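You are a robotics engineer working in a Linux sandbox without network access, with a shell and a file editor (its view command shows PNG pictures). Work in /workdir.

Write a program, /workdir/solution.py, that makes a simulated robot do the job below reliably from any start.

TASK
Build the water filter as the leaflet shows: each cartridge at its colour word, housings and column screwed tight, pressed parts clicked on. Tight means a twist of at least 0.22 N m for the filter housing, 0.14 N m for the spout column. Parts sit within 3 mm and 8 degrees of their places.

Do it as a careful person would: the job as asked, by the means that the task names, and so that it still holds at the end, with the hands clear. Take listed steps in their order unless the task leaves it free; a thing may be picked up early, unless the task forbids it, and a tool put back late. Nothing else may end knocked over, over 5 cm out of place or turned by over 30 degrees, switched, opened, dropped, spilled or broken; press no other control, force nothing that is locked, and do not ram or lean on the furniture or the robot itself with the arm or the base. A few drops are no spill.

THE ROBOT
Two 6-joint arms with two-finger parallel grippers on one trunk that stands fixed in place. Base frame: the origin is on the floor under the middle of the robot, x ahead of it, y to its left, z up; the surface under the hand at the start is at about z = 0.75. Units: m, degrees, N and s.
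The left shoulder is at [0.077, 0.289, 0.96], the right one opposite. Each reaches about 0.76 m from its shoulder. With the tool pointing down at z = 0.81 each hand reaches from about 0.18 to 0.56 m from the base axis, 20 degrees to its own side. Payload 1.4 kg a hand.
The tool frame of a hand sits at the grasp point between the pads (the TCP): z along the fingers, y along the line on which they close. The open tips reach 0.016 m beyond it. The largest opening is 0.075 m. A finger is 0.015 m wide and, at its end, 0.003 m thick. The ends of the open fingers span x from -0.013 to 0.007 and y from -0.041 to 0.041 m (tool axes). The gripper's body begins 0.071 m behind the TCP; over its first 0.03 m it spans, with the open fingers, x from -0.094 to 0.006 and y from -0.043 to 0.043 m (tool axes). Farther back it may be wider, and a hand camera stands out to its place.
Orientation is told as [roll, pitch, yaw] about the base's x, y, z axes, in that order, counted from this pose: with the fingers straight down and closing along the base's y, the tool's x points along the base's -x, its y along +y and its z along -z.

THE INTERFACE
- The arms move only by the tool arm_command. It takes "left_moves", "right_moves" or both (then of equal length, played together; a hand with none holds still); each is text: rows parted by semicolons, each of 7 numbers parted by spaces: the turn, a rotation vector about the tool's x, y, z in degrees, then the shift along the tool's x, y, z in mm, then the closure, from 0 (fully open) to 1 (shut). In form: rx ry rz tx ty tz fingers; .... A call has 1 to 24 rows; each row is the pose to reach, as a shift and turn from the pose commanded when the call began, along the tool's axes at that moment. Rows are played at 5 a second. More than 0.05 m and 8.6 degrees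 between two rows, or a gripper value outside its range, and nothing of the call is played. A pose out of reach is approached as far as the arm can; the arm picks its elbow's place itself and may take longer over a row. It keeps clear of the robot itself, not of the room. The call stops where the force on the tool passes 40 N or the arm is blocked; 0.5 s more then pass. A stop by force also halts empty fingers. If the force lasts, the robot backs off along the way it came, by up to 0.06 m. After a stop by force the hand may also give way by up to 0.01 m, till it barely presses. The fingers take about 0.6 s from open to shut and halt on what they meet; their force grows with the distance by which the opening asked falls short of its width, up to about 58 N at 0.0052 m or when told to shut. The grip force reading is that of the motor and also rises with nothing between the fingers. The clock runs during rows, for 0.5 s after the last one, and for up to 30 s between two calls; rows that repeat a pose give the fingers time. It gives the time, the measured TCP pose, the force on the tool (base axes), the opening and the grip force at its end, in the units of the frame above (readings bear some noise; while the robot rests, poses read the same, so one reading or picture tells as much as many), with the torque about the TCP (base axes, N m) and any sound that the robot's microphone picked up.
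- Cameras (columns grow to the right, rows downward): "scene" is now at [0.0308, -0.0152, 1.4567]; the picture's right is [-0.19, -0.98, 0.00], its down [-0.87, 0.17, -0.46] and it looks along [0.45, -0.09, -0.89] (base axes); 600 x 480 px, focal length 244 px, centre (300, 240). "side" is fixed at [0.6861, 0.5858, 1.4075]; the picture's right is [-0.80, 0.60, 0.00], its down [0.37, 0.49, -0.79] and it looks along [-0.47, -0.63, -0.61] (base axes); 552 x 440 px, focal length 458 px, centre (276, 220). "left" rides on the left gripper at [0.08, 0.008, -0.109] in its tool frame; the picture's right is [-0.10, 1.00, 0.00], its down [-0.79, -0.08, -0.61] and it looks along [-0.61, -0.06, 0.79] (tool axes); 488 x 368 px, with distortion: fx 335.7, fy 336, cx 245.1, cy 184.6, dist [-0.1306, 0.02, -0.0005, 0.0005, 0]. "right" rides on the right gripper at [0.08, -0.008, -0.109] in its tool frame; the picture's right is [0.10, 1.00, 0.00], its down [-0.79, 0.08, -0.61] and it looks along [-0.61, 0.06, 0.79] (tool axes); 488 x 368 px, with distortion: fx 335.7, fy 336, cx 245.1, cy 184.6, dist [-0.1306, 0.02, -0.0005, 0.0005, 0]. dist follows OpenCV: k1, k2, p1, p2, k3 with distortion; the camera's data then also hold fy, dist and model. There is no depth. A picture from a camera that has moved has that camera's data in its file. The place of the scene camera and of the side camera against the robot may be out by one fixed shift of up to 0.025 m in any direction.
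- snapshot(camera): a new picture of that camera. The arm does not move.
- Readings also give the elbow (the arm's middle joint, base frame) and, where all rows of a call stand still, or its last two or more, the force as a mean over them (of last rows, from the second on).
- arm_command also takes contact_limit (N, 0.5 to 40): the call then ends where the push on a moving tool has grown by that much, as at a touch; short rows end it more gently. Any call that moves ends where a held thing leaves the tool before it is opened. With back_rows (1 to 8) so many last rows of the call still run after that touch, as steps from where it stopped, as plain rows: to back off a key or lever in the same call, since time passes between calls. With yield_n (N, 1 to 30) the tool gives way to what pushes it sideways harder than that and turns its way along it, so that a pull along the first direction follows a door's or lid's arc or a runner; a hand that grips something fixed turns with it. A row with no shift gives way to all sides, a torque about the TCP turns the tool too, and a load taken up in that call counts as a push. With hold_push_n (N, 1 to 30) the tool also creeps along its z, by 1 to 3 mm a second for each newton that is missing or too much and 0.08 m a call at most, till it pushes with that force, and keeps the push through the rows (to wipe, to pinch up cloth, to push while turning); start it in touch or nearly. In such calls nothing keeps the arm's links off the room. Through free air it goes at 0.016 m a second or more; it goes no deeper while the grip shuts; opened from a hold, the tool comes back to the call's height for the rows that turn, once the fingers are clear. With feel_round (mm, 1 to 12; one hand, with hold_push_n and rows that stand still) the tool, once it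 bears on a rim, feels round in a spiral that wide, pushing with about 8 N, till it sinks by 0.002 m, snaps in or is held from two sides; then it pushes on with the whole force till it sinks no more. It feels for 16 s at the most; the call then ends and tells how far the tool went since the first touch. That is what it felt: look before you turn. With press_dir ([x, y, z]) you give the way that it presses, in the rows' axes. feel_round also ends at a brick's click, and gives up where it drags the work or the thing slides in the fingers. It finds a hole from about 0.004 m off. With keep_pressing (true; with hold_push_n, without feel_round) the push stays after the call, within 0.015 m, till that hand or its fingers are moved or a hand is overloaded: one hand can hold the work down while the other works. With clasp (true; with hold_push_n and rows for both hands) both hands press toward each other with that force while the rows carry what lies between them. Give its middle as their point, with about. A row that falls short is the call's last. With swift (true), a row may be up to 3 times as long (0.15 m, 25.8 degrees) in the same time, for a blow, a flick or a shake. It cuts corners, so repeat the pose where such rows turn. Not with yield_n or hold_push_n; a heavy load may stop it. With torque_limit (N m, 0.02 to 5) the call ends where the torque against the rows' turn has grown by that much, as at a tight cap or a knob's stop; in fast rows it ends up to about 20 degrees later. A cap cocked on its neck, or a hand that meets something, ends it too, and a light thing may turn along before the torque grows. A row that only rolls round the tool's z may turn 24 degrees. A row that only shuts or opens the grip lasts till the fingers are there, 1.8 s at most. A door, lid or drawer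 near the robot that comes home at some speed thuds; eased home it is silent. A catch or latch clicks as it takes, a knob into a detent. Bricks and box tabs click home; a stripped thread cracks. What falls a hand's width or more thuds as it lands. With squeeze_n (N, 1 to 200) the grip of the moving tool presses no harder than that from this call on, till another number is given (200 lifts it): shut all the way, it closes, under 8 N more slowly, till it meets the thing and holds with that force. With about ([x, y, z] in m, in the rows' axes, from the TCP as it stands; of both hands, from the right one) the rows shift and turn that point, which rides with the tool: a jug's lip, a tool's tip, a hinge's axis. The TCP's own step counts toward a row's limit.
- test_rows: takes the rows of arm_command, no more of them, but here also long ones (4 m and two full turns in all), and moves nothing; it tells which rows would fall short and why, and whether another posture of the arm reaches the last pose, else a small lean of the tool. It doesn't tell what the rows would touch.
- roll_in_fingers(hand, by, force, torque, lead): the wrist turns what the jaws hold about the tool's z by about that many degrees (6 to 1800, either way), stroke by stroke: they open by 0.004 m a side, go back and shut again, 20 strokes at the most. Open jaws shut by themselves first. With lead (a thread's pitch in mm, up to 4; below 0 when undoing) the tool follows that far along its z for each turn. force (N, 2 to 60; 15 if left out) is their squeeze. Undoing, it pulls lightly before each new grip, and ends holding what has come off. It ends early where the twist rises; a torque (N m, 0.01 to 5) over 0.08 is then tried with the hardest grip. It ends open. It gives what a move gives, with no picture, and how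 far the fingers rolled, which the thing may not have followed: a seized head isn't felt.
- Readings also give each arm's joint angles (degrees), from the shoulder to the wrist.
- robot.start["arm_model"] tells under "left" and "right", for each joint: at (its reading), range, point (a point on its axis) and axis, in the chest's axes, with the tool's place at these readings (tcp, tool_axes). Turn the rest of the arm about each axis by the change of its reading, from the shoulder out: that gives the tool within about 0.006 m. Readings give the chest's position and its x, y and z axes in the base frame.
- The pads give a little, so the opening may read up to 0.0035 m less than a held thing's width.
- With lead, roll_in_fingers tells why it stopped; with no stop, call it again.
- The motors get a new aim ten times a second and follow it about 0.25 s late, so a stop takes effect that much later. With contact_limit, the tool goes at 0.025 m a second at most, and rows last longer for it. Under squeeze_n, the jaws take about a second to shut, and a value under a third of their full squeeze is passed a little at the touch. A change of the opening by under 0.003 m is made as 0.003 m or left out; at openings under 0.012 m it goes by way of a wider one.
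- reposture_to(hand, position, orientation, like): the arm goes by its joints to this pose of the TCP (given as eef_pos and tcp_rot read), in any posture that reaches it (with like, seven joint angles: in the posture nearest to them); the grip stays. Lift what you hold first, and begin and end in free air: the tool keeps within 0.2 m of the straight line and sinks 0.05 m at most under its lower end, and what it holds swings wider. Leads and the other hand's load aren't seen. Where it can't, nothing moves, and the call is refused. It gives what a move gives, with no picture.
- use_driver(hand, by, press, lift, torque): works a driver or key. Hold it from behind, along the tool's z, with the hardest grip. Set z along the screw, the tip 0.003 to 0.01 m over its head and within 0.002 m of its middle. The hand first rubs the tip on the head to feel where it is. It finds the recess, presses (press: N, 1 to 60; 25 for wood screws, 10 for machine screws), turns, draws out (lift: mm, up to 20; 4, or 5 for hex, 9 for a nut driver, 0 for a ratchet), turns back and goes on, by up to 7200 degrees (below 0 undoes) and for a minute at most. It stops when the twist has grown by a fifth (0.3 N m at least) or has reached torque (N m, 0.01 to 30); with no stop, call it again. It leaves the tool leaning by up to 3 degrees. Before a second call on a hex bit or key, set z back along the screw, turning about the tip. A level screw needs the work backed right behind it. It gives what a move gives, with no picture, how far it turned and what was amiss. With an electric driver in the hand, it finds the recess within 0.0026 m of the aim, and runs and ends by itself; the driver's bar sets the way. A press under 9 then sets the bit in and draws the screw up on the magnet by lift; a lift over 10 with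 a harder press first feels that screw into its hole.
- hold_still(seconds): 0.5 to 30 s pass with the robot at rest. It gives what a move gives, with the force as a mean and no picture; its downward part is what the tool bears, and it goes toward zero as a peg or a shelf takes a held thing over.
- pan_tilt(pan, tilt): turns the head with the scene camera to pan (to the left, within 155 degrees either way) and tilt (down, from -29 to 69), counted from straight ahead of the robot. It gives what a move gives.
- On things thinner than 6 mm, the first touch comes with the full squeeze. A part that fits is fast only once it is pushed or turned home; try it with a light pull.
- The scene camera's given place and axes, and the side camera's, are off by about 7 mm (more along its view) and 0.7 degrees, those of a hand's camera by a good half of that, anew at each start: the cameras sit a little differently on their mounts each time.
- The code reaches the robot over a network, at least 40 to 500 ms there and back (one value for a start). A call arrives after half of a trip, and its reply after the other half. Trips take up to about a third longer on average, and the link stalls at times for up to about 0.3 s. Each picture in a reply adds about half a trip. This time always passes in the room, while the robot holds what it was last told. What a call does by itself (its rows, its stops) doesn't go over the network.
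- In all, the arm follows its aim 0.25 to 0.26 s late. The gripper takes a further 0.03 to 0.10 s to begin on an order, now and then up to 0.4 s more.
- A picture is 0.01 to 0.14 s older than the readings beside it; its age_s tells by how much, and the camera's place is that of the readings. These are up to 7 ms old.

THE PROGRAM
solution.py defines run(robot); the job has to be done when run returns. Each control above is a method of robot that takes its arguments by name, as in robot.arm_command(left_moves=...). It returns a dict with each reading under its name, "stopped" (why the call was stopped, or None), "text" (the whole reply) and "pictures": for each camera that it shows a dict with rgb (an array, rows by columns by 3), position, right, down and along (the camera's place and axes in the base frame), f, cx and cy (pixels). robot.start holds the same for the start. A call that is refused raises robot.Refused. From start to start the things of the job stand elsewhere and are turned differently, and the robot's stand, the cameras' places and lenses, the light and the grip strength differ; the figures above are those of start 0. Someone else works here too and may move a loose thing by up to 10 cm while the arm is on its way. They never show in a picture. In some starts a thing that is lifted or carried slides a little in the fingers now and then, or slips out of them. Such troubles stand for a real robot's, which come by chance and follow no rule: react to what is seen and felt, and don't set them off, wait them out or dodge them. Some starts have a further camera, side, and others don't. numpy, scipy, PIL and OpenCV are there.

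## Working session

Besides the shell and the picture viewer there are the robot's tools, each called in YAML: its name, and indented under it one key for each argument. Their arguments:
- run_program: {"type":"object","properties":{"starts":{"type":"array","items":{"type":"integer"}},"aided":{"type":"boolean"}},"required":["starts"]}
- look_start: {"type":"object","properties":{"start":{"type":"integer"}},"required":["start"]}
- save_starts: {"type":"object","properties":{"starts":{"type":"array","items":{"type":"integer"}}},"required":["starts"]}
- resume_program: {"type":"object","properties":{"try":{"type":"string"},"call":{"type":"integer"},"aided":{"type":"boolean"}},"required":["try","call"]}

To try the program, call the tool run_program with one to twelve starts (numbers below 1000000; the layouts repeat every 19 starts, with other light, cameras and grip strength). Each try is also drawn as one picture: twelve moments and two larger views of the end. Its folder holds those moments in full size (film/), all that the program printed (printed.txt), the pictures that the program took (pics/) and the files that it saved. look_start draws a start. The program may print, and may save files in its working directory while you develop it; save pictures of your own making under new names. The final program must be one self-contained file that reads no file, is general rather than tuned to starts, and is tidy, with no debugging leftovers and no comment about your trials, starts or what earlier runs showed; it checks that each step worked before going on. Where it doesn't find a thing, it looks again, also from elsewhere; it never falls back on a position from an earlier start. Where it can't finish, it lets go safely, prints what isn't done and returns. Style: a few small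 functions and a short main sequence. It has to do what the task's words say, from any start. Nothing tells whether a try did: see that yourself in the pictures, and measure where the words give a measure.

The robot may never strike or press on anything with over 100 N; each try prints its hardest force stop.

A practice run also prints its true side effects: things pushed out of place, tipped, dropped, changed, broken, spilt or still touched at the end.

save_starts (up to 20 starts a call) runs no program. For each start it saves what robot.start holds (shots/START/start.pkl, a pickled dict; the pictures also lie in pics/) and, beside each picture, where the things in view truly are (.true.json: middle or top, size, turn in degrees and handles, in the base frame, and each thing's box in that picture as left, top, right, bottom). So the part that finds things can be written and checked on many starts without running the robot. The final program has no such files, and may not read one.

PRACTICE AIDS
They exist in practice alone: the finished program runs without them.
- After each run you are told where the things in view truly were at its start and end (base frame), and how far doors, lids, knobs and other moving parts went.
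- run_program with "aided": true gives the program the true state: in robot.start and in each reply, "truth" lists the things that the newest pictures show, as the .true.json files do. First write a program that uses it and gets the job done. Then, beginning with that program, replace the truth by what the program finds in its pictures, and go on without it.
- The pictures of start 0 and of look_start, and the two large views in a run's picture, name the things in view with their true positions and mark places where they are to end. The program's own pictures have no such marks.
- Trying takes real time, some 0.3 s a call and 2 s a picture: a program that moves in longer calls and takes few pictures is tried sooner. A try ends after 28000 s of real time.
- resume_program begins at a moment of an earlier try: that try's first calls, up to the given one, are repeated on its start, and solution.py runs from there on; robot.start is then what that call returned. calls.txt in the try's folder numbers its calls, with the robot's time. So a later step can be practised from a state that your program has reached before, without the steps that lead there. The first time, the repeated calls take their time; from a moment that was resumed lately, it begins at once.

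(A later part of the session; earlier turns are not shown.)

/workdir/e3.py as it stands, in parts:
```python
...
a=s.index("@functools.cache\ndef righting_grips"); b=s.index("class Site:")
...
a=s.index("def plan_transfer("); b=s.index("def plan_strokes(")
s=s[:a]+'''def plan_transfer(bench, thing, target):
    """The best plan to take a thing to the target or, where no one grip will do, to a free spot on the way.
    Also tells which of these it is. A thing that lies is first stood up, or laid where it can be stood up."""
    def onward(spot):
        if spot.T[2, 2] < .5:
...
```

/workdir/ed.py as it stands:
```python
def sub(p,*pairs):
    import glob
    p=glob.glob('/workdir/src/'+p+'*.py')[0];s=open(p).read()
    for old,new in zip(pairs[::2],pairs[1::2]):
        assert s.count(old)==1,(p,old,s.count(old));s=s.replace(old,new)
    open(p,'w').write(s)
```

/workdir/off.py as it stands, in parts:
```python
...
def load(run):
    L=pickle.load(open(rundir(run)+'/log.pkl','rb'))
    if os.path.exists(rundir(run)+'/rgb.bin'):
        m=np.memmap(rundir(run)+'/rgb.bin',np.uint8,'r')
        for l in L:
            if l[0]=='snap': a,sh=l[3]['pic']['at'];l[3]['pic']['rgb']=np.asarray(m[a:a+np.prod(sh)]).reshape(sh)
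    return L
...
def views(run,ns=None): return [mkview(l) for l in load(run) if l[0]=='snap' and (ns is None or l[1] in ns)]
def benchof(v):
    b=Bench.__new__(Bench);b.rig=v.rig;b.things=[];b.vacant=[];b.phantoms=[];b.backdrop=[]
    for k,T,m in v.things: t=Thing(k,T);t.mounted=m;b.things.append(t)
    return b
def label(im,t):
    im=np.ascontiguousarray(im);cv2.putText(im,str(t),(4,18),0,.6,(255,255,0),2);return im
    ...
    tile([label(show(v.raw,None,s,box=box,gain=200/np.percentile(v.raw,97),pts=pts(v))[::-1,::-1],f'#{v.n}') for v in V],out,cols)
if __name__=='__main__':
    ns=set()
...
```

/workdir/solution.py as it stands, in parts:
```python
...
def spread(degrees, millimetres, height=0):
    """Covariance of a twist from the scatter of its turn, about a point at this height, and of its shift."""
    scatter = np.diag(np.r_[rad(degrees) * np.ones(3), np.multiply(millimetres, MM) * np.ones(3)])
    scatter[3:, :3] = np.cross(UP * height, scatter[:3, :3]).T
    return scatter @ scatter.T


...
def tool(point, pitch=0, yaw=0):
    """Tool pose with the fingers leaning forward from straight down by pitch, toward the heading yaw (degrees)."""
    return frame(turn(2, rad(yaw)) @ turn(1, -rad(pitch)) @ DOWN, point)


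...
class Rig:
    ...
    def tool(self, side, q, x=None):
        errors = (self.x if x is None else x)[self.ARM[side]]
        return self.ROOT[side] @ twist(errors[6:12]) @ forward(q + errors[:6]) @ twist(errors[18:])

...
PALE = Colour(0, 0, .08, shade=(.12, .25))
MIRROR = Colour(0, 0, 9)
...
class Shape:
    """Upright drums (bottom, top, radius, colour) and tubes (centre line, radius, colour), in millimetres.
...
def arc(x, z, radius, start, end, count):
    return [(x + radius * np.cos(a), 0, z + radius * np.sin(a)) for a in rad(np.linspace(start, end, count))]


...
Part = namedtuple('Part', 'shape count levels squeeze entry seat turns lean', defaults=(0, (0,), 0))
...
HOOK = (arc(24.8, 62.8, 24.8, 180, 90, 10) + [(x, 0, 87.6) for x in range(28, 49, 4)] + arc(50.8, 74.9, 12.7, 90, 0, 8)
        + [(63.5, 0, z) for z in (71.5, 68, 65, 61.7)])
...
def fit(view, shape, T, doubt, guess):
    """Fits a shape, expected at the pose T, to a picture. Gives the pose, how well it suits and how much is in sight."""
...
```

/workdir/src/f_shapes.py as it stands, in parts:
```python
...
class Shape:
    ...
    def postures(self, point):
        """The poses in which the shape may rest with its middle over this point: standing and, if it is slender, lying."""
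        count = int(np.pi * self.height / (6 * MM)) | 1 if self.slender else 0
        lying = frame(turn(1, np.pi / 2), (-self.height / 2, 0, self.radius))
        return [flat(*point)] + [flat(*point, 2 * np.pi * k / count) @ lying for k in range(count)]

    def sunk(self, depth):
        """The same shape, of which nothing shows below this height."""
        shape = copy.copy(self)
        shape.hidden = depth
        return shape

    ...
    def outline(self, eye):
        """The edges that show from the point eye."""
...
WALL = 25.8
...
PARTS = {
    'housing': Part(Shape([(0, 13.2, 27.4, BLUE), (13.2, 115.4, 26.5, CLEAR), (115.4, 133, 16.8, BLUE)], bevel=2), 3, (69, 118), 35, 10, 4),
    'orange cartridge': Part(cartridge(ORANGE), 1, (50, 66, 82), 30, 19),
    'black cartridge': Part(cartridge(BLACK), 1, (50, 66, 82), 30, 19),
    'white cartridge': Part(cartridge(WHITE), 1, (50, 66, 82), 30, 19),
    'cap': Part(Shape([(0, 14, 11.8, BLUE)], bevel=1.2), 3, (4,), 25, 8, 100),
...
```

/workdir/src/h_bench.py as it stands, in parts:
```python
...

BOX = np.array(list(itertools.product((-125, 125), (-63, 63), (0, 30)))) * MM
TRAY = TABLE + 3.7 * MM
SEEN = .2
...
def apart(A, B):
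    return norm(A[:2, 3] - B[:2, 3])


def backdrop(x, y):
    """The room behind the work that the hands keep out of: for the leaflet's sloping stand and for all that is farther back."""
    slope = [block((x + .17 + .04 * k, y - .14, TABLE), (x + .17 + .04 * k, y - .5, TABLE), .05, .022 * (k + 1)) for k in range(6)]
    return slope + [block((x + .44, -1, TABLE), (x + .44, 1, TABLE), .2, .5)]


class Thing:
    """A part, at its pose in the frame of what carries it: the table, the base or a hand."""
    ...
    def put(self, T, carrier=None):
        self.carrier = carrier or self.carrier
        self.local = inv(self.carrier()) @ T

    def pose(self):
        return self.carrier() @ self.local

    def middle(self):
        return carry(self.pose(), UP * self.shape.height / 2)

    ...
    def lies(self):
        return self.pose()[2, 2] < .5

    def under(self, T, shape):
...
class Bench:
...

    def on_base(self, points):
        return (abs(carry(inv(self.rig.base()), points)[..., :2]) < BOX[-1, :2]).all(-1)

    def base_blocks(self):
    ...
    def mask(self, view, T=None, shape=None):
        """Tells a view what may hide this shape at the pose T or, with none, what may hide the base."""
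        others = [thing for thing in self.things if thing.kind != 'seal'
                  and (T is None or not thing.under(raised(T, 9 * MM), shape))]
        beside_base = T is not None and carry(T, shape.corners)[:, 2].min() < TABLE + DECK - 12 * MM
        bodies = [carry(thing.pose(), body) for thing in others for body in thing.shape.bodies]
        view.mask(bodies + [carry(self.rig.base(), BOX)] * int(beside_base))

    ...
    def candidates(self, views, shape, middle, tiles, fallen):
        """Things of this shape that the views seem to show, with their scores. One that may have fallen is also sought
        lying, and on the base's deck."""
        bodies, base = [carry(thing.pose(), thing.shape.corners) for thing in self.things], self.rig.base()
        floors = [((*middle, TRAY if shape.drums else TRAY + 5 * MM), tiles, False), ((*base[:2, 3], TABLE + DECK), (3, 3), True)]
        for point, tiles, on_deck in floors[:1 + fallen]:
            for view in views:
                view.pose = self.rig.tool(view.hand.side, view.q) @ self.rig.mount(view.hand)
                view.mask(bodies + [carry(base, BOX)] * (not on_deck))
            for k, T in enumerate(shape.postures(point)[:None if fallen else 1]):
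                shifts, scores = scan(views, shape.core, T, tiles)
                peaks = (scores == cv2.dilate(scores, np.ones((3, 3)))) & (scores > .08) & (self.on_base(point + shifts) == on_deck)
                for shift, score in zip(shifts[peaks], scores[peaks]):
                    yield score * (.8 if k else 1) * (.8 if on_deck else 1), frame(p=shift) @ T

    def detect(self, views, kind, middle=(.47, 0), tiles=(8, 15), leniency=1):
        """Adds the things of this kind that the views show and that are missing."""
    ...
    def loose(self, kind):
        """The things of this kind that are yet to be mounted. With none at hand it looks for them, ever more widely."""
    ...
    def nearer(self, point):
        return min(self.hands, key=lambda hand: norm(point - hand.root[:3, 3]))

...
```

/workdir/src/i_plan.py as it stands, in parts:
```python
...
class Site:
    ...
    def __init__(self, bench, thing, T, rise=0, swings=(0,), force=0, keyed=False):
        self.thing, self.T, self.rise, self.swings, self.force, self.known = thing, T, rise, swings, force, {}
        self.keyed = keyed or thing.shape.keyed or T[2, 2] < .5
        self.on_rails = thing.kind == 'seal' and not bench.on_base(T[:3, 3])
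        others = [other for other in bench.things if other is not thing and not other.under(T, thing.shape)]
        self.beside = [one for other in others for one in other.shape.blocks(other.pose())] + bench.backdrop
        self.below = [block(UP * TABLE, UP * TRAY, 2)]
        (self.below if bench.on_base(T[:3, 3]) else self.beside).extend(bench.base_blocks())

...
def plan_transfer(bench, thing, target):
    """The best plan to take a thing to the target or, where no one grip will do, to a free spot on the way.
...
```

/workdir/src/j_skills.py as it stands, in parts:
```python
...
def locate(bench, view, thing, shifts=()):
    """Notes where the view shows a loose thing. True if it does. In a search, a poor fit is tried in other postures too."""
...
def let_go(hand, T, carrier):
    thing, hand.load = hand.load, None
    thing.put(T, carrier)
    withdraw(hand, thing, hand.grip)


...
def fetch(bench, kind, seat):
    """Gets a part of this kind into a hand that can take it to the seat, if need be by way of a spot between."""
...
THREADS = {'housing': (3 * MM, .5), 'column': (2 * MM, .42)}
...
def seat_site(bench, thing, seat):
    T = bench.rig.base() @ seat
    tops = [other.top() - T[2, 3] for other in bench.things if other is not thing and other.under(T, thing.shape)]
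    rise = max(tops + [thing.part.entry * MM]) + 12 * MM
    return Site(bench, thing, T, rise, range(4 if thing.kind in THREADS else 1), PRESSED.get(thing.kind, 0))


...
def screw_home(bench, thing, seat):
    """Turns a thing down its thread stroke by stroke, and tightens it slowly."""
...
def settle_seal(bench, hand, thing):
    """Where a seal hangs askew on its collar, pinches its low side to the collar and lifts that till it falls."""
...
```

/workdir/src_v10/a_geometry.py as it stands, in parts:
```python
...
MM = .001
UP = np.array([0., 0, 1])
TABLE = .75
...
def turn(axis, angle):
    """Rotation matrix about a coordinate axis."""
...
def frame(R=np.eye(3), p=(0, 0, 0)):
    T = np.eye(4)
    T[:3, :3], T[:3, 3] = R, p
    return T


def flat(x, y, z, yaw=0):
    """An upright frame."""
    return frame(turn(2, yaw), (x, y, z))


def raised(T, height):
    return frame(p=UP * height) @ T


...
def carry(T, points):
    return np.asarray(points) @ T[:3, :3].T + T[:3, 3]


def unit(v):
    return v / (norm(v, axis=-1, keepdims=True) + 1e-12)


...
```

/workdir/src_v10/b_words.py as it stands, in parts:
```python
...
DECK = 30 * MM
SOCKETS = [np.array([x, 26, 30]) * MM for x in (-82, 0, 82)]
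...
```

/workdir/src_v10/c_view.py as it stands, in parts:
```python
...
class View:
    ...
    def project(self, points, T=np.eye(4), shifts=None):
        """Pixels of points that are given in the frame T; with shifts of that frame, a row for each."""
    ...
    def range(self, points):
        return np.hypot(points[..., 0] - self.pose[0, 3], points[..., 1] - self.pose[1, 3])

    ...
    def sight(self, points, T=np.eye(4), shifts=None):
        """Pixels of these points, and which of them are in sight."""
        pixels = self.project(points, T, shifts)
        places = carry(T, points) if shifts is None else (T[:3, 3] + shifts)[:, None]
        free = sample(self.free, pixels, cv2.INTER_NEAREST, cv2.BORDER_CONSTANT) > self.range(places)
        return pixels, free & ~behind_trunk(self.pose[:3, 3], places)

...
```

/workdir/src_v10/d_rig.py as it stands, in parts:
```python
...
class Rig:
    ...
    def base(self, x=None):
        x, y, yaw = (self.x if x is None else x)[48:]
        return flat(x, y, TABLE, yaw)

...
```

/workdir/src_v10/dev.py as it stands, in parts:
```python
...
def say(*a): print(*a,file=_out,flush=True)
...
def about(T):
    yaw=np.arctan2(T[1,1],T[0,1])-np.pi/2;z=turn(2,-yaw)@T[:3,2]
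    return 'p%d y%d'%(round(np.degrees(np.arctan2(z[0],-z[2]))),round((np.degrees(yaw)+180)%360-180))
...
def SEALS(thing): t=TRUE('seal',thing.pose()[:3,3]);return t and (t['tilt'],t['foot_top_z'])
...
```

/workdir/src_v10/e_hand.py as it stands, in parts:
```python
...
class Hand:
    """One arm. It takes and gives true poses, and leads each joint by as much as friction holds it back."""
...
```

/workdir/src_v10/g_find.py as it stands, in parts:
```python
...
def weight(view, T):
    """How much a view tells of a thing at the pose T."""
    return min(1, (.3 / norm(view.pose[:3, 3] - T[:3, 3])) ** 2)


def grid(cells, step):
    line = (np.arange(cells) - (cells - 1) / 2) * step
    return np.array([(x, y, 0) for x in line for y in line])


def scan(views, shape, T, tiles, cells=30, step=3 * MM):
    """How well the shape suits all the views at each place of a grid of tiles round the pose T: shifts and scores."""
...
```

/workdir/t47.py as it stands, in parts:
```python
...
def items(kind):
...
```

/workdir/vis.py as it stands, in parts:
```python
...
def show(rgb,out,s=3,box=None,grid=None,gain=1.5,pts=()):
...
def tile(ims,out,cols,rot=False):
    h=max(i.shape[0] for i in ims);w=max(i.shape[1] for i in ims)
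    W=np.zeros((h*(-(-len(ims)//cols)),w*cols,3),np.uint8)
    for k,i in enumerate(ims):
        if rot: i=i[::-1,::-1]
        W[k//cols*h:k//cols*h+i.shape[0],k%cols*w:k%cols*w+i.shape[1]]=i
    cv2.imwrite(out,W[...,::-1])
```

```bash
cd /workdir && cp -r src src_v11 && python3 - <<'E'
from ed import sub
sub('f_','''        """The poses in which the shape may rest with its middle over this point: standing and, if it is slender, lying."""
        count = int(np.pi * self.height / (6 * MM)) | 1 if self.slender else 0
        lying = frame(turn(1, np.pi / 2), (-self.height / 2, 0, self.radius))
        return [flat(*point)] + [flat(*point, 2 * np.pi * k / count) @ lying for k in range(count)]
''','''        """The poses in which the shape may rest with its middle over this point: upright, then lying or, for a ring, leaning."""
        tipped = [(np.eye(4), 1)]
        if self.slender:
            tipped.append((frame(turn(1, np.pi / 2), (-self.height / 2, 0, self.radius)), int(np.pi * self.height / (6 * MM)) | 1))
        if not self.drums:
            tipped += [(frame(turn(1, tilt), UP * WALL * MM * np.sin(tilt)), int(25 * np.sin(tilt))) for tilt in rad([20, 34, 48])]
        return [flat(*point, 2 * np.pi * k / count) @ T for T, count in tipped for k in range(count)]
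''')
sub('h_','''        return self.pose()[2, 2] < .5
''','''        return self.shape.slender and self.pose()[2, 2] < .5
''',
'''        floors = [((*middle, TRAY if shape.drums else TRAY + 5 * MM), tiles, False), ((*base[:2, 3], TABLE + DECK), (3, 3), True)]
''','''        rails = 0 if shape.drums else 2 * MM if fallen else 5 * MM
        floors = [((*middle, TRAY + rails), tiles, False), ((*base[:2, 3], TABLE + DECK), (3, 3), True)]
''',
'''view.mask(bodies + [carry(base, BOX)] * (not on_deck))''','''view.mask(bodies + list(carry(base, BRICKS)) * (not on_deck))''',
'''view.mask(bodies + [carry(self.rig.base(), BOX)] * int(beside_base))''','''view.mask(bodies + list(carry(self.rig.base(), BRICKS)) * int(beside_base))''',
'''BOX = np.array(list(itertools.product((-125, 125), (-63, 63), (0, 30)))) * MM
''','''# The base's body in pieces, as each hides only what is beyond it.
BRICKS = np.array([list(itertools.product((x, x + 25), (y, y + 21), (0, 30)))
                   for x in range(-125, 125, 25) for y in range(-63, 63, 21)]) * MM
''','BOX[-1, :2]','BRICKS[-1, -1, :2]',
'''yield score * (.8 if k else 1) * (.8 if on_deck else 1)''','''yield score * (.8 if k and shape.drums else .9 if k else 1) * (.8 if on_deck else 1)''')
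E
cat > t78.py <<'E'
import off
off.fitted=lambda *a:None
from off import *
cases=pickle.load(open('sealcases.pkl','rb'))+[('037_start250',None,[]),('037_start263',None,[])]
for run,ns,lost in cases:
    if '023' in run or ns is None: continue
    V=views(run,ns);b=benchof(V[0])
    known=[T[:3,3] for k,T,_ in V[0].things if k=='seal']
    tr=[(t['centre'],t['tilt']) for t in {tuple(t['centre']):t for v in V for t in v.truth if 'seal' in t['name']}.values() if all(norm(np.array(t['centre'][:2])-p[:2])>.015 for p in known)]
    if not tr: print(run,'no truth');continue
    print(run,ns,tr)
    mid=np.array(tr[0][0][:2])+[.02,-.03]
    t0=time.process_time()
    for v in V: v.hand.mount=v.hand.mount
    c=sorted(b.candidates(V,PARTS['seal'].shape,mid,(4,4),True),key=lambda c:-c[0]);out=[]
    for s,T in c:
        if all(apart(T,o)>.03 for o in out) and all(norm(T[:2,3]-p[:2])>.047 for p in known) and len(out)<3:
            out.append(T);print('   %.2f'%s,(T[:3,3]*1000).round(),'tilt %.0f dir %.0f'%(np.degrees(np.arccos(T[2,2])),np.degrees(np.arctan2(T[1,2],T[0,2]))))
    print('   cpu %.0f'%(time.process_time()-t0))
E
python3 t78.py
```

```text
025_start107 [117, 119, 121, 123, 126] [([0.52, -0.33, 0.762], 13)]
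   0.54 [ 524. -322.  765.] tilt 20 dir 45
   0.34 [ 436. -181.  775.] tilt 48 dir 80
   0.20 [ 482. -181.  775.] tilt 48 dir 80
   cpu 11
028_start102 [154, 156, 158, 160, 162] [([0.621, -0.52, 0.762], 168)]
   0.48 [ 622. -522.  756.] tilt 0 dir 0
   0.14 [ 592. -528.  775.] tilt 48 dir 20
   0.14 [ 498. -531.  770.] tilt 34 dir -28
   cpu 10
028_start106 [120, 122, 124, 126, 128] [([0.359, -0.127, 0.782], 0)]
   0.38 [ 290. -186.  775.] tilt 48 dir 80
   0.30 [ 355. -125.  780.] tilt 0 dir 0
   0.26 [ 330. -186.  775.] tilt 48 dir 80
   cpu 15
028_start106 [183, 185, 187, 189, 191] [([0.375, -0.121, 0.793], 22)]
   0.40 [ 292. -186.  775.] tilt 48 dir 80
   0.19 [ 328. -192.  775.] tilt 48 dir 100
   0.14 [ 400. -102.  775.] tilt 48 dir 0
   cpu 15
028_start106 [208, 210, 212, 214, 216] [([0.375, -0.121, 0.793], 22)]
   0.40 [ 292. -186.  775.] tilt 48 dir 80
   0.12 [ 216. -204.  775.] tilt 48 dir 80
   0.11 [ 334. -182.  775.] tilt 48 dir 60
   cpu 16
028_start114 [107, 109, 111, 113, 116] [([0.415, -0.38, 0.763], 0)]
   0.68 [ 424. -390.  756.] tilt 0 dir 0
   0.27 [ 340. -250.  775.] tilt 48 dir 100
   0.18 [ 298. -256.  775.] tilt 48 dir 60
   cpu 12
029_start141 [92, 94, 96, 98, 100] [([0.578, -0.303, 0.764], 11)]
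   0.55 [ 582. -307.  765.] tilt 20 dir 135
   0.19 [ 509. -247.  775.] tilt 48 dir 100
   0.14 [ 480. -232.  775.] tilt 48 dir 80
   cpu 16
029_start143 [94, 96, 98, 100, 103] [([0.549, -0.321, 0.763], 5)]
   0.57 [ 556. -322.  756.] tilt 0 dir 0
   0.20 [ 520. -490.  775.] tilt 48 dir -120
   0.15 [ 526. -314.  775.] tilt 48 dir -20
   cpu 17
033_start154 [136, 138, 140, 142, 144] [([0.549, -0.548, 0.76], 8)]
   0.61 [ 550. -553.  756.] tilt 0 dir 0
   0.10 [ 526. -532.  775.] tilt 48 dir -40
   0.09 [ 491. -267.  794.] tilt 34 dir 83
   cpu 12
033_start159 [136, 138, 140, 142, 144] [([0.645, -0.523, 0.764], 2)]
   0.66 [ 649. -528.  756.] tilt 0 dir 0
   0.15 [ 606. -534.  775.] tilt 48 dir 20
   0.14 [ 624. -495.  775.] tilt 48 dir -60
   cpu 9
033_start162 [95, 97, 99, 101, 103] [([0.541, -0.318, 0.764], 2)]
   0.57 [ 548. -320.  756.] tilt 0 dir 0
   0.17 [ 521. -488.  775.] tilt 48 dir -100
   0.12 [ 515. -308.  775.] tilt 48 dir -20
   cpu 11
033_start162 [146, 148, 150, 152, 154] [([0.513, -0.413, 0.76], 8)]
   0.59 [ 514. -414.  756.] tilt 0 dir 0
   0.17 [ 436. -288.  775.] tilt 48 dir 80
   0.14 [ 475. -396.  775.] tilt 48 dir -40
   cpu 12
037_start251 [115, 117, 119, 121, 124] [([0.509, -0.335, 0.763], 0)]
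   0.66 [ 513. -336.  756.] tilt 0 dir 0
   0.30 [ 420. -186.  775.] tilt 48 dir 80
   0.16 [ 354. -450.  770.] tilt 34 dir -83
   cpu 15
037_start255 [93, 95, 97, 99, 101] [([0.571, -0.327, 0.76], 8)]
   0.59 [ 580. -331.  756.] tilt 0 dir 0
   0.20 [ 514. -244.  775.] tilt 48 dir 100
   0.14 [ 550. -320.  775.] tilt 48 dir -20
   cpu 15
037_start256 [112, 114, 116, 118, 120] [([0.537, -0.122, 0.776], 27)]
   0.41 [ 544. -124.  770.] tilt 34 dir -55
   0.15 [497. 108. 794.] tilt 34 dir 83
   0.13 [ 499. -120.  775.] tilt 48 dir -80
   cpu 17
037_start256 [146, 148, 150, 152, 154] [([0.537, -0.121, 0.776], 26)]
   0.42 [ 544. -122.  770.] tilt 34 dir -55
   0.14 [ 496. -122.  775.] tilt 48 dir -80
   0.12 [472. 114. 794.] tilt 34 dir 83
   cpu 14
037_start256 [172, 174, 176, 178, 180] [([0.547, -0.112, 0.771], 44)]
   0.20 [ 527. -120.  775.] tilt 48 dir -60
   0.12 [ 557. -114.  775.] tilt 48 dir 0
   0.11 [530. 109. 794.] tilt 34 dir 55
   cpu 16
```

```bash
cd /workdir && cat > t79.py <<'E'
import off
from off import *
sh=PARTS['seal'].shape;ims=[]
for run,ns,p,t,d in [('025_start107',[117,119,121,123,126],(436,-181,775),48,80),('028_start106',[120,122,124,126,128],(290,-186,775),48,80),('028_start106',[183,185,187,189,191],(292,-186,775),48,80),('037_start256',[172,174,176,178,180],(545,-111,769),48,-45)]:
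    T=flat(*np.array(p)*MM,rad(d))@frame(turn(1,rad(t)))
    for v in views(run,ns):
        ims.append(label(show(v.raw,None,.7,gain=200/np.percentile(v.raw,97),pts=[(v.project(sh.outline(carry(inv(T),v.pose[:3,3]))[0][::2],T),(255,0,255))])[::-1,::-1],v.n))
tile(ims,'v/a.png',5)
E
python3 t79.py; grep -n -A28 "step 1 seal" runs/028_start106/dev.txt | cut -c1-140
```

```text
31:MARK 78 t=150 step 1 seal cpu 42
32-  plan seal [ 426. -248.  759.] 0.8 right direct p10 y68 p10 y30 level 0
33-    #81 fit seal  q 0.70 seen 0.92 [-1.  -1.1  0. ] [-4.7  5.2  2.2] z 760.9
34-   at grasp [-0.7  0.5 -0.   2.4  1.9  1.9]
35-   width 4.4 of 4.3
36-   lag 0.4
37-    #87 fit seal held q 0.65 seen 0.74 [-2.5 -0.1  0.3] [-0.9  0.6  1.6] z 812.3
38-    #87 fit seal held q 0.66 seen 0.74 [-2.   0.4 -0.3] [-1.4  0.5  2.4] z 813.1
39-    base True [ 0.  -0.3 -0.1]
40-    release [ 0.1  0.2  0.5 -1.6  0.8  3.7]
41-    truth (18, [0.777, 0.805])
42-    base True [-0.2  1.8  1.8]
43-    seal flat 0.65 hang 0.97 255
44-    pinch right p20 y75
45-    width 8.9 [-0.1  0.1  0.1  0.8  0.2  0.4] (17, [0.779, 0.802])
46-    width 6.7 [-2.6  2.1  2.2  5.5 10.8 -9.3] (6, [0.781, 0.794])
47-    base False [ 0. -0.  0.]
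48-    seal flat 0.34 hang 0.52 165
49-    pinch left p20 y-15
50-    width 0.0 [-0.2 -0.1 -0.   0.5 -1.1 -0.4] (0, [0.78, 0.785])
51-    width 0.0 [ -0.5   0.1  -0.   -7.8  -1.  -20.5] (0, [0.78, 0.785])
52-    base False [ 0. -0.  0.]
53-    seal flat 0.15 hang 0.33 30
54-    base False [ 0. -0.  0.]
55-    seal flat 0.11 hang 0.17 15
56-    base False [ 0. -0.  0.]
57-    seal flat 0.15 hang 0.38 30
58-    base False [ 0. -0.  0.]
59-    seal flat 0.13 hang 0.15 15
```

View /workdir/v/a.png

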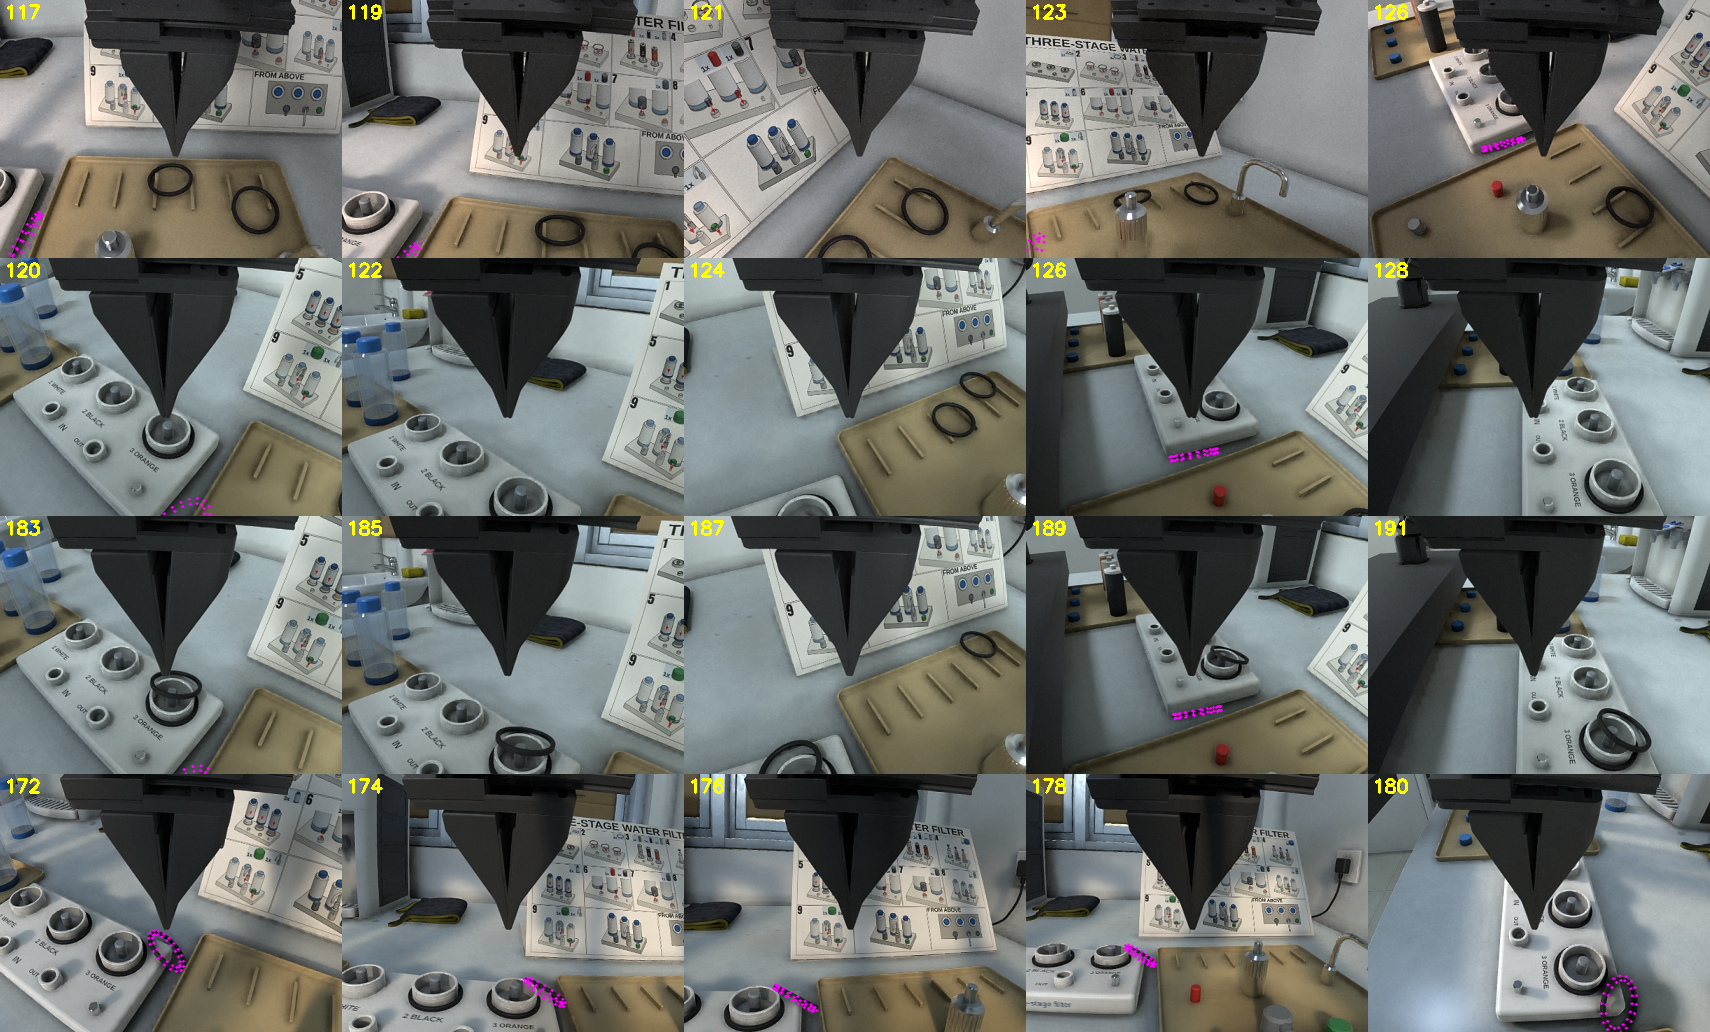

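```bash
cd /workdir && python3 - <<'E'
from ed import sub
sub('g_','''            seen = view.sight(UP[None] * shape.height / 2, at, shifts)[1][:, 0] if weight(view, at) > .3 else [0]
''','''            edge_on = not shape.drums and abs(unit(carry(inv(at), view.pose[:3, 3]))[2]) < .35
            seen = view.sight(UP[None] * shape.height / 2, at, shifts)[1][:, 0] if weight(view, at) > .3 and not edge_on else [0]
''')
E
python3 t78.py | grep -v cpu
```

```text
025_start107 [117, 119, 121, 123, 126] [([0.52, -0.33, 0.762], 13)]
   0.54 [ 524. -322.  765.] tilt 20 dir 45
   0.14 [ 446. -181.  770.] tilt 34 dir 83
   0.11 [ 476. -181.  775.] tilt 48 dir 100
028_start102 [154, 156, 158, 160, 162] [([0.621, -0.52, 0.762], 168)]
   0.48 [ 622. -522.  756.] tilt 0 dir 0
   0.12 [ 588. -534.  775.] tilt 48 dir -100
   0.11 [ 600. -483.  775.] tilt 48 dir 60
028_start106 [120, 122, 124, 126, 128] [([0.359, -0.127, 0.782], 0)]
   0.30 [ 355. -125.  780.] tilt 0 dir 0
   0.13 [ 306. -192.  770.] tilt 34 dir 111
   0.09 [370. -44. 789.] tilt 20 dir 90
028_start106 [183, 185, 187, 189, 191] [([0.375, -0.121, 0.793], 22)]
   0.12 [ 312. -192.  770.] tilt 34 dir 111
   0.09 [ 280. -192.  770.] tilt 34 dir 111
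   0.08 [373. -42. 789.] tilt 20 dir 90
028_start106 [208, 210, 212, 214, 216] [([0.375, -0.121, 0.793], 22)]
   0.11 [ 310. -192.  770.] tilt 34 dir 111
   0.08 [ 276. -164.  770.] tilt 34 dir 28
   0.06 [361.  59. 799.] tilt 48 dir -40
028_start114 [107, 109, 111, 113, 116] [([0.415, -0.38, 0.763], 0)]
   0.68 [ 424. -390.  756.] tilt 0 dir 0
   0.16 [ 350. -253.  775.] tilt 48 dir 120
   0.15 [ 320. -250.  770.] tilt 34 dir 111
029_start141 [92, 94, 96, 98, 100] [([0.578, -0.303, 0.764], 11)]
   0.55 [ 582. -307.  765.] tilt 20 dir 135
   0.12 [ 512. -247.  770.] tilt 34 dir 111
   0.08 [ 548. -446.  775.] tilt 48 dir -80
029_start143 [94, 96, 98, 100, 103] [([0.549, -0.321, 0.763], 5)]
   0.57 [ 556. -322.  756.] tilt 0 dir 0
   0.16 [ 508. -490.  770.] tilt 34 dir -111
   0.09 [ 481. -136.  789.] tilt 20 dir 90
033_start154 [136, 138, 140, 142, 144] [([0.549, -0.548, 0.76], 8)]
   0.61 [ 550. -553.  756.] tilt 0 dir 0
033_start159 [136, 138, 140, 142, 144] [([0.645, -0.523, 0.764], 2)]
   0.66 [ 649. -528.  756.] tilt 0 dir 0
   0.11 [ 588. -534.  775.] tilt 48 dir -20
   0.08 [ 618. -519.  775.] tilt 48 dir 120
033_start162 [95, 97, 99, 101, 103] [([0.541, -0.318, 0.764], 2)]
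   0.57 [ 548. -320.  756.] tilt 0 dir 0
   0.09 [ 477. -136.  789.] tilt 20 dir 90
   0.09 [ 542. -370.  775.] tilt 48 dir 0
033_start162 [146, 148, 150, 152, 154] [([0.513, -0.413, 0.76], 8)]
   0.59 [ 514. -414.  756.] tilt 0 dir 0
   0.11 [ 442. -291.  770.] tilt 34 dir 83
   0.08 [ 475. -149.  789.] tilt 20 dir 0
037_start251 [115, 117, 119, 121, 124] [([0.509, -0.335, 0.763], 0)]
   0.66 [ 513. -336.  756.] tilt 0 dir 0
   0.15 [ 426. -192.  770.] tilt 34 dir 83
   0.10 [ 464. -192.  770.] tilt 34 dir 83
037_start255 [93, 95, 97, 99, 101] [([0.571, -0.327, 0.76], 8)]
   0.59 [ 580. -331.  756.] tilt 0 dir 0
   0.07 [ 490. -226.  770.] tilt 34 dir 28
037_start256 [112, 114, 116, 118, 120] [([0.537, -0.122, 0.776], 27)]
   0.41 [ 538. -124.  770.] tilt 34 dir -83
   0.10 [524.   3. 789.] tilt 20 dir 45
   0.08 [ 456. -136.  775.] tilt 48 dir 80
037_start256 [146, 148, 150, 152, 154] [([0.537, -0.121, 0.776], 26)]
   0.41 [ 544. -122.  770.] tilt 34 dir -55
   0.10 [ 505. -122.  775.] tilt 48 dir -40
   0.08 [ 475. -132.  775.] tilt 48 dir 100
037_start256 [172, 174, 176, 178, 180] [([0.547, -0.112, 0.771], 44)]
   0.18 [ 557. -114.  775.] tilt 48 dir 0
   0.13 [ 482. -134.  775.] tilt 48 dir 100
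   0.09 [ 524. -123.  775.] tilt 48 dir 100
```

```bash
cd /workdir && cat > t80.py <<'E'
import off
off.fitted=lambda *a:None
from off import *
V=views('037_start256',[172,174,176,178,180]);b=benchof(V[0]);sh=PARTS['seal'].shape;base=b.rig.base()
print(carry(inv(base),[.545,-.111,.77]))
for name,bodies in ('none',[]),('bricks',list(carry(base,BRICKS))):
  for z in (.750,.753,.7557):
    for v in V: v.mask(bodies)
    res=[]
    for T in sh.postures((.55,-.11,z)):
        shifts,scores=scan(V,sh,T,(1,1));k=np.unravel_index(scores.argmax(),scores.shape);res.append((scores[k],frame(p=shifts[k])@T))
    res.sort(key=lambda r:-r[0])
    print(name,z,['%.2f %s t%.0f d%.0f'%(s,(T[:3,3]*1000).round(),np.degrees(np.arccos(T[2,2])),np.degrees(np.arctan2(T[1,2],T[0,2]))) for s,T in res[:3]])
E
python3 t80.py
```

```text
[0.117 0.06  0.02 ]
none 0.75 ['0.54 [ 546. -112.  769.] t48 d-40', '0.41 [ 546. -112.  769.] t48 d-60', '0.39 [ 549. -108.  764.] t34 d-55']
none 0.753 ['0.54 [ 543. -112.  772.] t48 d-40', '0.40 [ 546. -112.  772.] t48 d-60', '0.39 [ 549. -112.  767.] t34 d-28']
none 0.7557 ['0.41 [ 543. -112.  775.] t48 d-40', '0.39 [ 543. -114.  775.] t48 d-60', '0.38 [ 546. -112.  770.] t34 d-28']
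bricks 0.75 ['0.44 [ 549. -112.  769.] t48 d-40', '0.40 [ 546. -108.  764.] t34 d-55', '0.37 [ 546. -112.  769.] t48 d-60']
bricks 0.753 ['0.44 [ 546. -112.  772.] t48 d-40', '0.39 [ 546. -108.  767.] t34 d-55', '0.37 [ 543. -112.  772.] t48 d-60']
bricks 0.7557 ['0.41 [ 543. -108.  770.] t34 d-55', '0.37 [ 540. -112.  775.] t48 d-60', '0.36 [ 546. -112.  770.] t34 d-28']
```

```bash
cd /workdir && python3 - <<'E'
from ed import sub
sub('h_','''    def on_base(self, points):
        return (abs(carry(inv(self.rig.base()), points)[..., :2]) < BRICKS[-1, -1, :2]).all(-1)
''','''    def on_base(self, points, margin=0):
        return (abs(carry(inv(self.rig.base()), points)[..., :2]) < BRICKS[-1, -1, :2] - margin).all(-1)
''','''                peaks = (scores == cv2.dilate(scores, np.ones((3, 3)))) & (scores > .08) & (self.on_base(point + shifts) == on_deck)
''','''                there = self.on_base(point + shifts) if on_deck else ~self.on_base(point + shifts, 12 * MM)
                peaks = there & (scores == cv2.dilate(scores, np.ones((3, 3)))) & (scores > .08)
''','''        beside_base = T is not None and carry(T, shape.corners)[:, 2].min() < TABLE + DECK - 12 * MM
''','''        beside_base = T is not None and shape.below_deck(T)
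''')
sub('f_','''    def sunk(self, depth):''','''    def below_deck(self, T):
        return carry(T, self.corners)[:, 2].min() < TABLE + DECK - 12 * MM

    def sunk(self, depth):''')
sub('i_','''        self.on_rails = thing.kind == 'seal' and not bench.on_base(T[:3, 3])
''','''        self.on_rails = thing.kind == 'seal' and thing.shape.below_deck(T) and T[2, 2] > .96
''','''(self.below if bench.on_base(T[:3, 3]) else self.beside)''','''(self.beside if thing.shape.below_deck(T) else self.below)''')
E
cat > t81.py <<'E'
import off
from off import *
def fullbench(run,v):
    b=benchof(v);L=load(run);st=[l for l in L if l[0]=='start'][0][1]
    class R: start=st
    b.hands=[Hand(R,b.rig,s) for s in('right','left')];b.backdrop=backdrop(*b.rig.base()[:2,3]);return b
if __name__=='__main__':
  for ns,later in ([146,148,150,152,154],[156,158,160,162]),([172,174,176,178,180],[172,180]):
    V=views('037_start256',ns);b=fullbench('037_start256',V[0])
    ph=Thing('seal',flat(.5,-.2,.8));b.phantoms=[ph]
    b.detect(V,'seal',(.55,-.15),(4,4));th=b.things[-1];T0=th.pose()
    print('tilt %.0f dir %.0f'%(np.degrees(np.arccos(T0[2,2])),np.degrees(np.arctan2(T0[1,2],T0[0,2]))))
    seat=flat(*SOCKETS[0]+UP*14*MM,-np.pi/2)
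    total,(_,hand,grip,poses),direct=plan_transfer(b,th,seat_site(b,th,seat))
    G=poses[0]@grip.frame;print(total,hand.side,direct,about(G),about(poses[1]@grip.frame),G[:3,3]*1000,G[:3,1],G[:3,2])
    for v in views('037_start256',later):
        th.put(T0);v.hand.load=None;b.rig=v.rig
        print(v.n,locate(b,v,th,grid(15,2*MM)));T=th.pose()
        print('   ',T[:3,3]*1000,'tilt %.0f dir %.0f'%(np.degrees(np.arccos(T[2,2])),np.degrees(np.arctan2(T[1,2],T[0,2]))))
E
python3 t81.py
```

```text
  found seal 0.40 [ 543. -125.  772.] -55 
tilt 34 dir -55
0.928389801495089 right True p7 y-20 p34 y30 [ 534.887 -153.677  776.124] [0.322 0.875 0.362] [ 0.235  0.297 -0.925]
    #156 fit seal  q 0.42 seen 0.78 [ 0.6 -4.2  0. ] [-5.4  7.5  2.5] z 772.6
156 True
    [ 537.121 -117.041  772.628] tilt 30 dir -57
    #158 fit seal  q 0.65 seen 0.76 [ 5.6 -7.5  0. ] [-6.9  4.4  4.2] z 774.4
158 True
    [ 535.56  -120.109  774.355] tilt 27 dir -68
    #160 fit seal  q 0.77 seen 0.60 [ 5.8 -8.9 -0. ] [-7.5  4.5  5. ] z 775.1
160 True
    [ 534.96  -119.984  775.129] tilt 26 dir -69
    #162 fit seal  q 0.60 seen 0.79 [ 5.4 -7.5 -0. ] [-6.3  3.1  4.6] z 774.7
162 True
    [ 536.198 -121.425  774.695] tilt 27 dir -67
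  found seal 0.40 [ 544. -113.  776.] -40 
tilt 48 dir -40
8.60551195695844 right True p19 y4 p48 y30 [ 546.825 -143.255  772.853] [-0.051  0.792  0.609] [ 0.229  0.603 -0.765]
    #172 fit seal  q 0.73 seen 0.68 [ 1.6 -3.4  0. ] [ 1.1  0.1 -2.4] z 772.5
172 True
    [ 543.631 -112.422  772.452] tilt 45 dir -42
    #180 fit seal  q 0.63 seen 0.62 [ 2.5 -1.9  0. ] [ 1.1 -1.4 -3.1] z 771.8
180 True
    [ 543.647 -113.899  771.776] tilt 46 dir -44
```

```bash
cd /workdir && python3 - <<'E'
from ed import sub
sub('i_','''        rails = self.on_rails * 4 * (abs(low[1, 1]) - .3)
''','''        rails, rolled = self.on_rails * 4 * (abs(low[1, 1]) - .3), (self.thing.kind == 'seal') * 7 * abs(low[2, 1])
''','hidden, weak, rails)','hidden, weak, rails, rolled)')
sub('j_','''    started = [thing for thing in bench.things if thing.kind == kind and thing.carrier == bench.rig.base and not thing.mounted]
    if started and kind in THREADS:
        return screw_home(bench, started[0], seat)
    if started and kind == 'seal':
        return settle_seal(bench, bench.nearer(started[0].pose()[:3, 3]), started[0])
    hand = next((hand for hand in bench.hands if hand.load), None) or fetch(bench, kind, seat)
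''','''    hand = next((hand for hand in bench.hands if hand.load), None)
    for thing in [] if hand else bench.loose(kind):
        if kind in THREADS and thing.carrier == bench.rig.base:
            return screw_home(bench, thing, seat)
        if kind == 'seal' and apart(thing.pose(), bench.rig.base() @ seat) < 15 * MM:
            return settle_seal(bench, bench.nearer(thing.middle()), thing, seat)
    hand = hand or fetch(bench, kind, seat)
''','''        let_go(hand, raised(bench.rig.base() @ seat, -thing.part.seat * MM), bench.rig.base)
        say('    truth', SEALS(thing))
        return settle_seal(bench, hand, thing)
''','''        let_go(hand, bench.rig.base() @ seat, bench.rig.base)
        say('    truth', SEALS(thing))
        return settle_seal(bench, hand, thing, seat)
''','''def settle_seal(bench, hand, thing):
    """Where a seal hangs askew on its collar, pinches its low side to the collar and lifts that till it falls."""
''','''def settle_seal(bench, hand, thing, seat):
    """Where a seal hangs askew on its collar, pinches its low side to the collar and lifts that till it falls."""
    thing.put(raised(bench.rig.base() @ seat, -thing.part.seat * MM), bench.rig.base)
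''')
E
python3 t81.py | grep -A1 "^tilt"; grep -n "loose(" src/*.py
```

```text
tilt 34 dir -55
2.3563925717185237 right True p0 y-47 p34 y30 [ 525.872 -146.645  783.482] [0.725 0.682 0.101] [ 0.079  0.064 -0.995]
--
tilt 48 dir -40
18.51541615435687 right True p10 y-23 p55 y30 [ 535.616 -141.992  783.01 ] [0.366 0.876 0.314] [ 0.277  0.22  -0.936]
src/h_bench.py:275:    def loose(self, kind):
src/j_skills.py:155:        things = bench.loose(kind)
src/j_skills.py:454:    for thing in [] if hand else bench.loose(kind):
```

```bash
cd /workdir && for r in 035 037; do echo $r; for d in runs/${r}_*; do awk '/^MARK/{k=$6} /eased/{gsub(/[\[\]]/," "); printf "%s %s,%s,%s | ", k,$5,$6,$7} END{print ""}' $d/dev.txt; done; done; for d in runs/037_*; do awk '/^MARK/{k=$6} /peck/{if(k=="spout") printf "%s ", $NF} /offset/{if(k=="spout"){gsub(/[\[\]]/," "); printf "(%s,%s)", $2,$3}} END{print ""}' $d/dev.txt; done
```

```text
035

spout -0.7,0.7,-0.5 | 
spout -0.8,-1.3,0.7 | 
spout -1.3,-0.,0.3 | 
spout -1.,-0.6,-0. | 
spout -2.7,0.2,-0.1 | 

spout -0.5,0.7,0.2 | 
spout -0.8,0.1,2.3 | 
spout 0.2,-0.2,0.5 | 

spout -1.,-0.9,0.3 | 
037
elbow -0.8,0.4,-0.9 | knob 0.5,0.2,-1.7 | spout -0.6,-0.2,-2.2 | 
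elbow 0.5,-0.6,0.1 | knob 1.3,0.1,-1. | spout -1.4,-0.4,-1.8 | 
elbow -0.2,-0.7,0.5 | knob 0.6,0.1,-0.5 | spout -0.5,-2.,-2.7 | 
elbow -1.2,-0.2,-0.1 | knob 2.7,0.8,-0.6 | spout -1.1,-0.7,-2.5 | 
elbow -0.5,0.2,0.5 | knob 1.7,-0.1,-0.7 | spout -0.6,-0.1,-0.9 | 
elbow -1.,1.7,-0.7 | knob 0.6,-0.1,-1.3 | spout -0.3,0.8,-3.6 | 

elbow 0.9,-0.9,-1.2 | knob 2.1,0.8,-1.2 | spout -0.3,-0.2,-2. | 
elbow -1.,-0.7,-1.4 | knob 0.8,-0.1,0.4 | spout -0.7,-0.5,-2.1 | 
elbow -1.2,0.5,-0.8 | knob 0.7,-2.,-2.4 | spout -2.1,0.6,-2.3 | 
elbow 0.8,-0.3,-2. | knob 1.,0.3,-0.7 | spout -1.6,-0.8,-2.8 | 
elbow -1.,1.9,-0.2 | knob 2.7,-0.1,-0.7 | spout -1.3,0.2,-2.1 | 
(0.,0.)8.4 
(0.,0.)7.5 
(0.,0.)3.5 
(0.,0.)1.4 (1.7,0.)1.2 (-1.7,0.)1.2 (0.8,-1.5)1.3 (0.8,1.5)1.3 (-0.8,-1.5)1.2 (-0.8,1.5)1.3 (3.4,0.)7.9 
(0.,0.)7.2 
(0.,0.)2.1 (1.7,0.)6.0 

(0.,0.)8.3 
(0.,0.)9.1 
(0.,0.)9.5 
(0.,0.)8.6 
(0.,0.)5.9 
```

```bash
cd /workdir && ls runs/035_start201; grep -n "'spout': Part\|^HOOK" -A1 runs/035_start201/*.py runs/037_start250/*.py src_v10/f_shapes.py 2>/dev/null | cut -c1-260
```

```text
calls.txt
dev.txt
film
film.png
log.pkl
pics
printed.txt
rgb.bin
solution.py
runs/035_start201/solution.py:891:    'spout': Part(Shape([(0, 27, 9.6, MIRROR), (27, 29.5, 7, PALE), (29.5, 62, 4.1, MIRROR)],
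runs/035_start201/solution.py-892-                        [(arc(21, 67.5, 21, 180, 90, 7) + [(x, 0, 88.5) for x in range(25, 47, 4)] + arc(50, 75.5, 13, 90, 0, 8)
--
runs/037_start250/solution.py:887:HOOK = (arc(24.8, 62.8, 24.8, 180, 90, 10) + [(x, 0, 87.6) for x in range(28, 49, 4)] + arc(50.8, 74.9, 12.7, 90, 0, 8)
runs/037_start250/solution.py-888-        + [(63.5, 0, z) for z in (71.5, 68, 65, 61.7)])
--
runs/037_start250/solution.py:904:    'spout': Part(Shape([(0, 26.9, 9.8, MIRROR), (26.9, 29.4, 7, PALE), (29.4, 60, 4.25, MIRROR)], [(HOOK, 4.25, MIRROR)]), 1, (46,), 50, 13, 60, (180, 0), 3.3),
runs/037_start250/solution.py-905-}
--
src_v10/f_shapes.py:152:    'spout': Part(Shape([(0, 27, 9.6, MIRROR), (27, 29.5, 7, PALE), (29.5, 62, 4.1, MIRROR)],
src_v10/f_shapes.py-153-                        [(arc(21, 67.5, 21, 180, 90, 7) + [(x, 0, 88.5) for x in range(25, 47, 4)] + arc(50, 75.5, 13, 90, 0, 8)
```

```bash
cd /workdir && python3 - <<'E'
from ed import sub
sub('f_','''HOOK = (arc(24.8, 62.8, 24.8, 180, 90, 10) + [(x, 0, 87.6) for x in range(28, 49, 4)] + arc(50.8, 74.9, 12.7, 90, 0, 8)
        + [(63.5, 0, z) for z in (71.5, 68, 65, 61.7)])''','''HOOK = (arc(24.5, 62.1, 24.5, 180, 90, 10) + [(x, 0, 86.6) for x in range(28, 49, 4)] + arc(50.2, 74.1, 12.5, 90, 0, 8)
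        + [(62.7, 0, z) for z in (70.5, 67, 64, 61)])''',
'''    'spout': Part(Shape([(0, 26.9, 9.8, MIRROR), (26.9, 29.4, 7, PALE), (29.4, 60, 4.25, MIRROR)], [(HOOK, 4.25, MIRROR)]), 1, (46,), 50, 13, 60, (180, 0), 3.3),
''','''    'spout': Part(Shape([(0, 26.6, 9.7, MIRROR), (26.6, 29.1, 6.9, PALE), (29.1, 59.5, 4.2, MIRROR)], [(HOOK, 4.2, MIRROR)]),
                  1, (46,), 50, 13, 60, (180, 0), 3.3),
''')
E
cat > t82.py <<'E'
import off
off.say=off.fitted=lambda *a:None
from off import *
from t81 import fullbench
# regression: re-fit every logged loose-thing fit near the base with the new mask
import collections
out=collections.defaultdict(list)
for run in ('037_start250','037_start253','037_start258','037_start267'):
    for v in views(run):
        for kind,T0,T,q,pose in v.fits[:1]:
            b=benchof(v);th=min((t for t in b.things if t.kind==kind),key=lambda t:norm(t.pose()[:3,3]-T0[:3,3]),default=None)
            if th is None or not th.shape.below_deck(T0) or norm(v.tool[:3,3]-T0[:3,3])>.2: continue
            th.put(T0);v.pose=pose;b.mask(v,T0,th.shape);T1,q1,s1=fit(v,th.shape,T0,spread((.3,.3,1),(5,5,1.8)),T) if kind!='seal' else fit(v,th.shape,T0,spread((7,7,1),(5,5,2.5)),T)
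            out[kind].append((q,q1,norm(T1[:3,3]-T[:3,3])*1000))
for k,r in out.items(): r=np.array(r);print(k,len(r),r.mean(0),r[:,2].max())
E
python3 t82.py; python3 final.py; cp solution.py final_v3.py
```

```text
seal 14 [0.645 0.645 0.703] 7.321524970601293
orange cartridge 8 [0.496 0.496 0.08 ] 0.2026391991895895
black cartridge 8 [0.594 0.59  0.059] 0.09228964955908103
white cartridge 8 [0.549 0.546 0.133] 0.27540361534720464
cap 28 [0.538 0.532 0.167] 1.2107325574801784
housing 24 [0.695 0.703 0.256] 3.3897570301911726
strainer 8 [0.559 0.562 0.202] 0.496175555707096
limiter 12 [0.369 0.366 0.258] 1.5935744245213013
elbow 11 [0.507 0.5   0.188] 0.7989870614028095
column 8 [0.475 0.477 0.216] 0.522034008239977
knob 10 [0.56  0.557 0.218] 0.7722361356574731
spout 8 [0.659 0.662 1.47 ] 2.0790877889710364
undefined set()
unused global set()
2018 lines; over 130: 22 max 160
```

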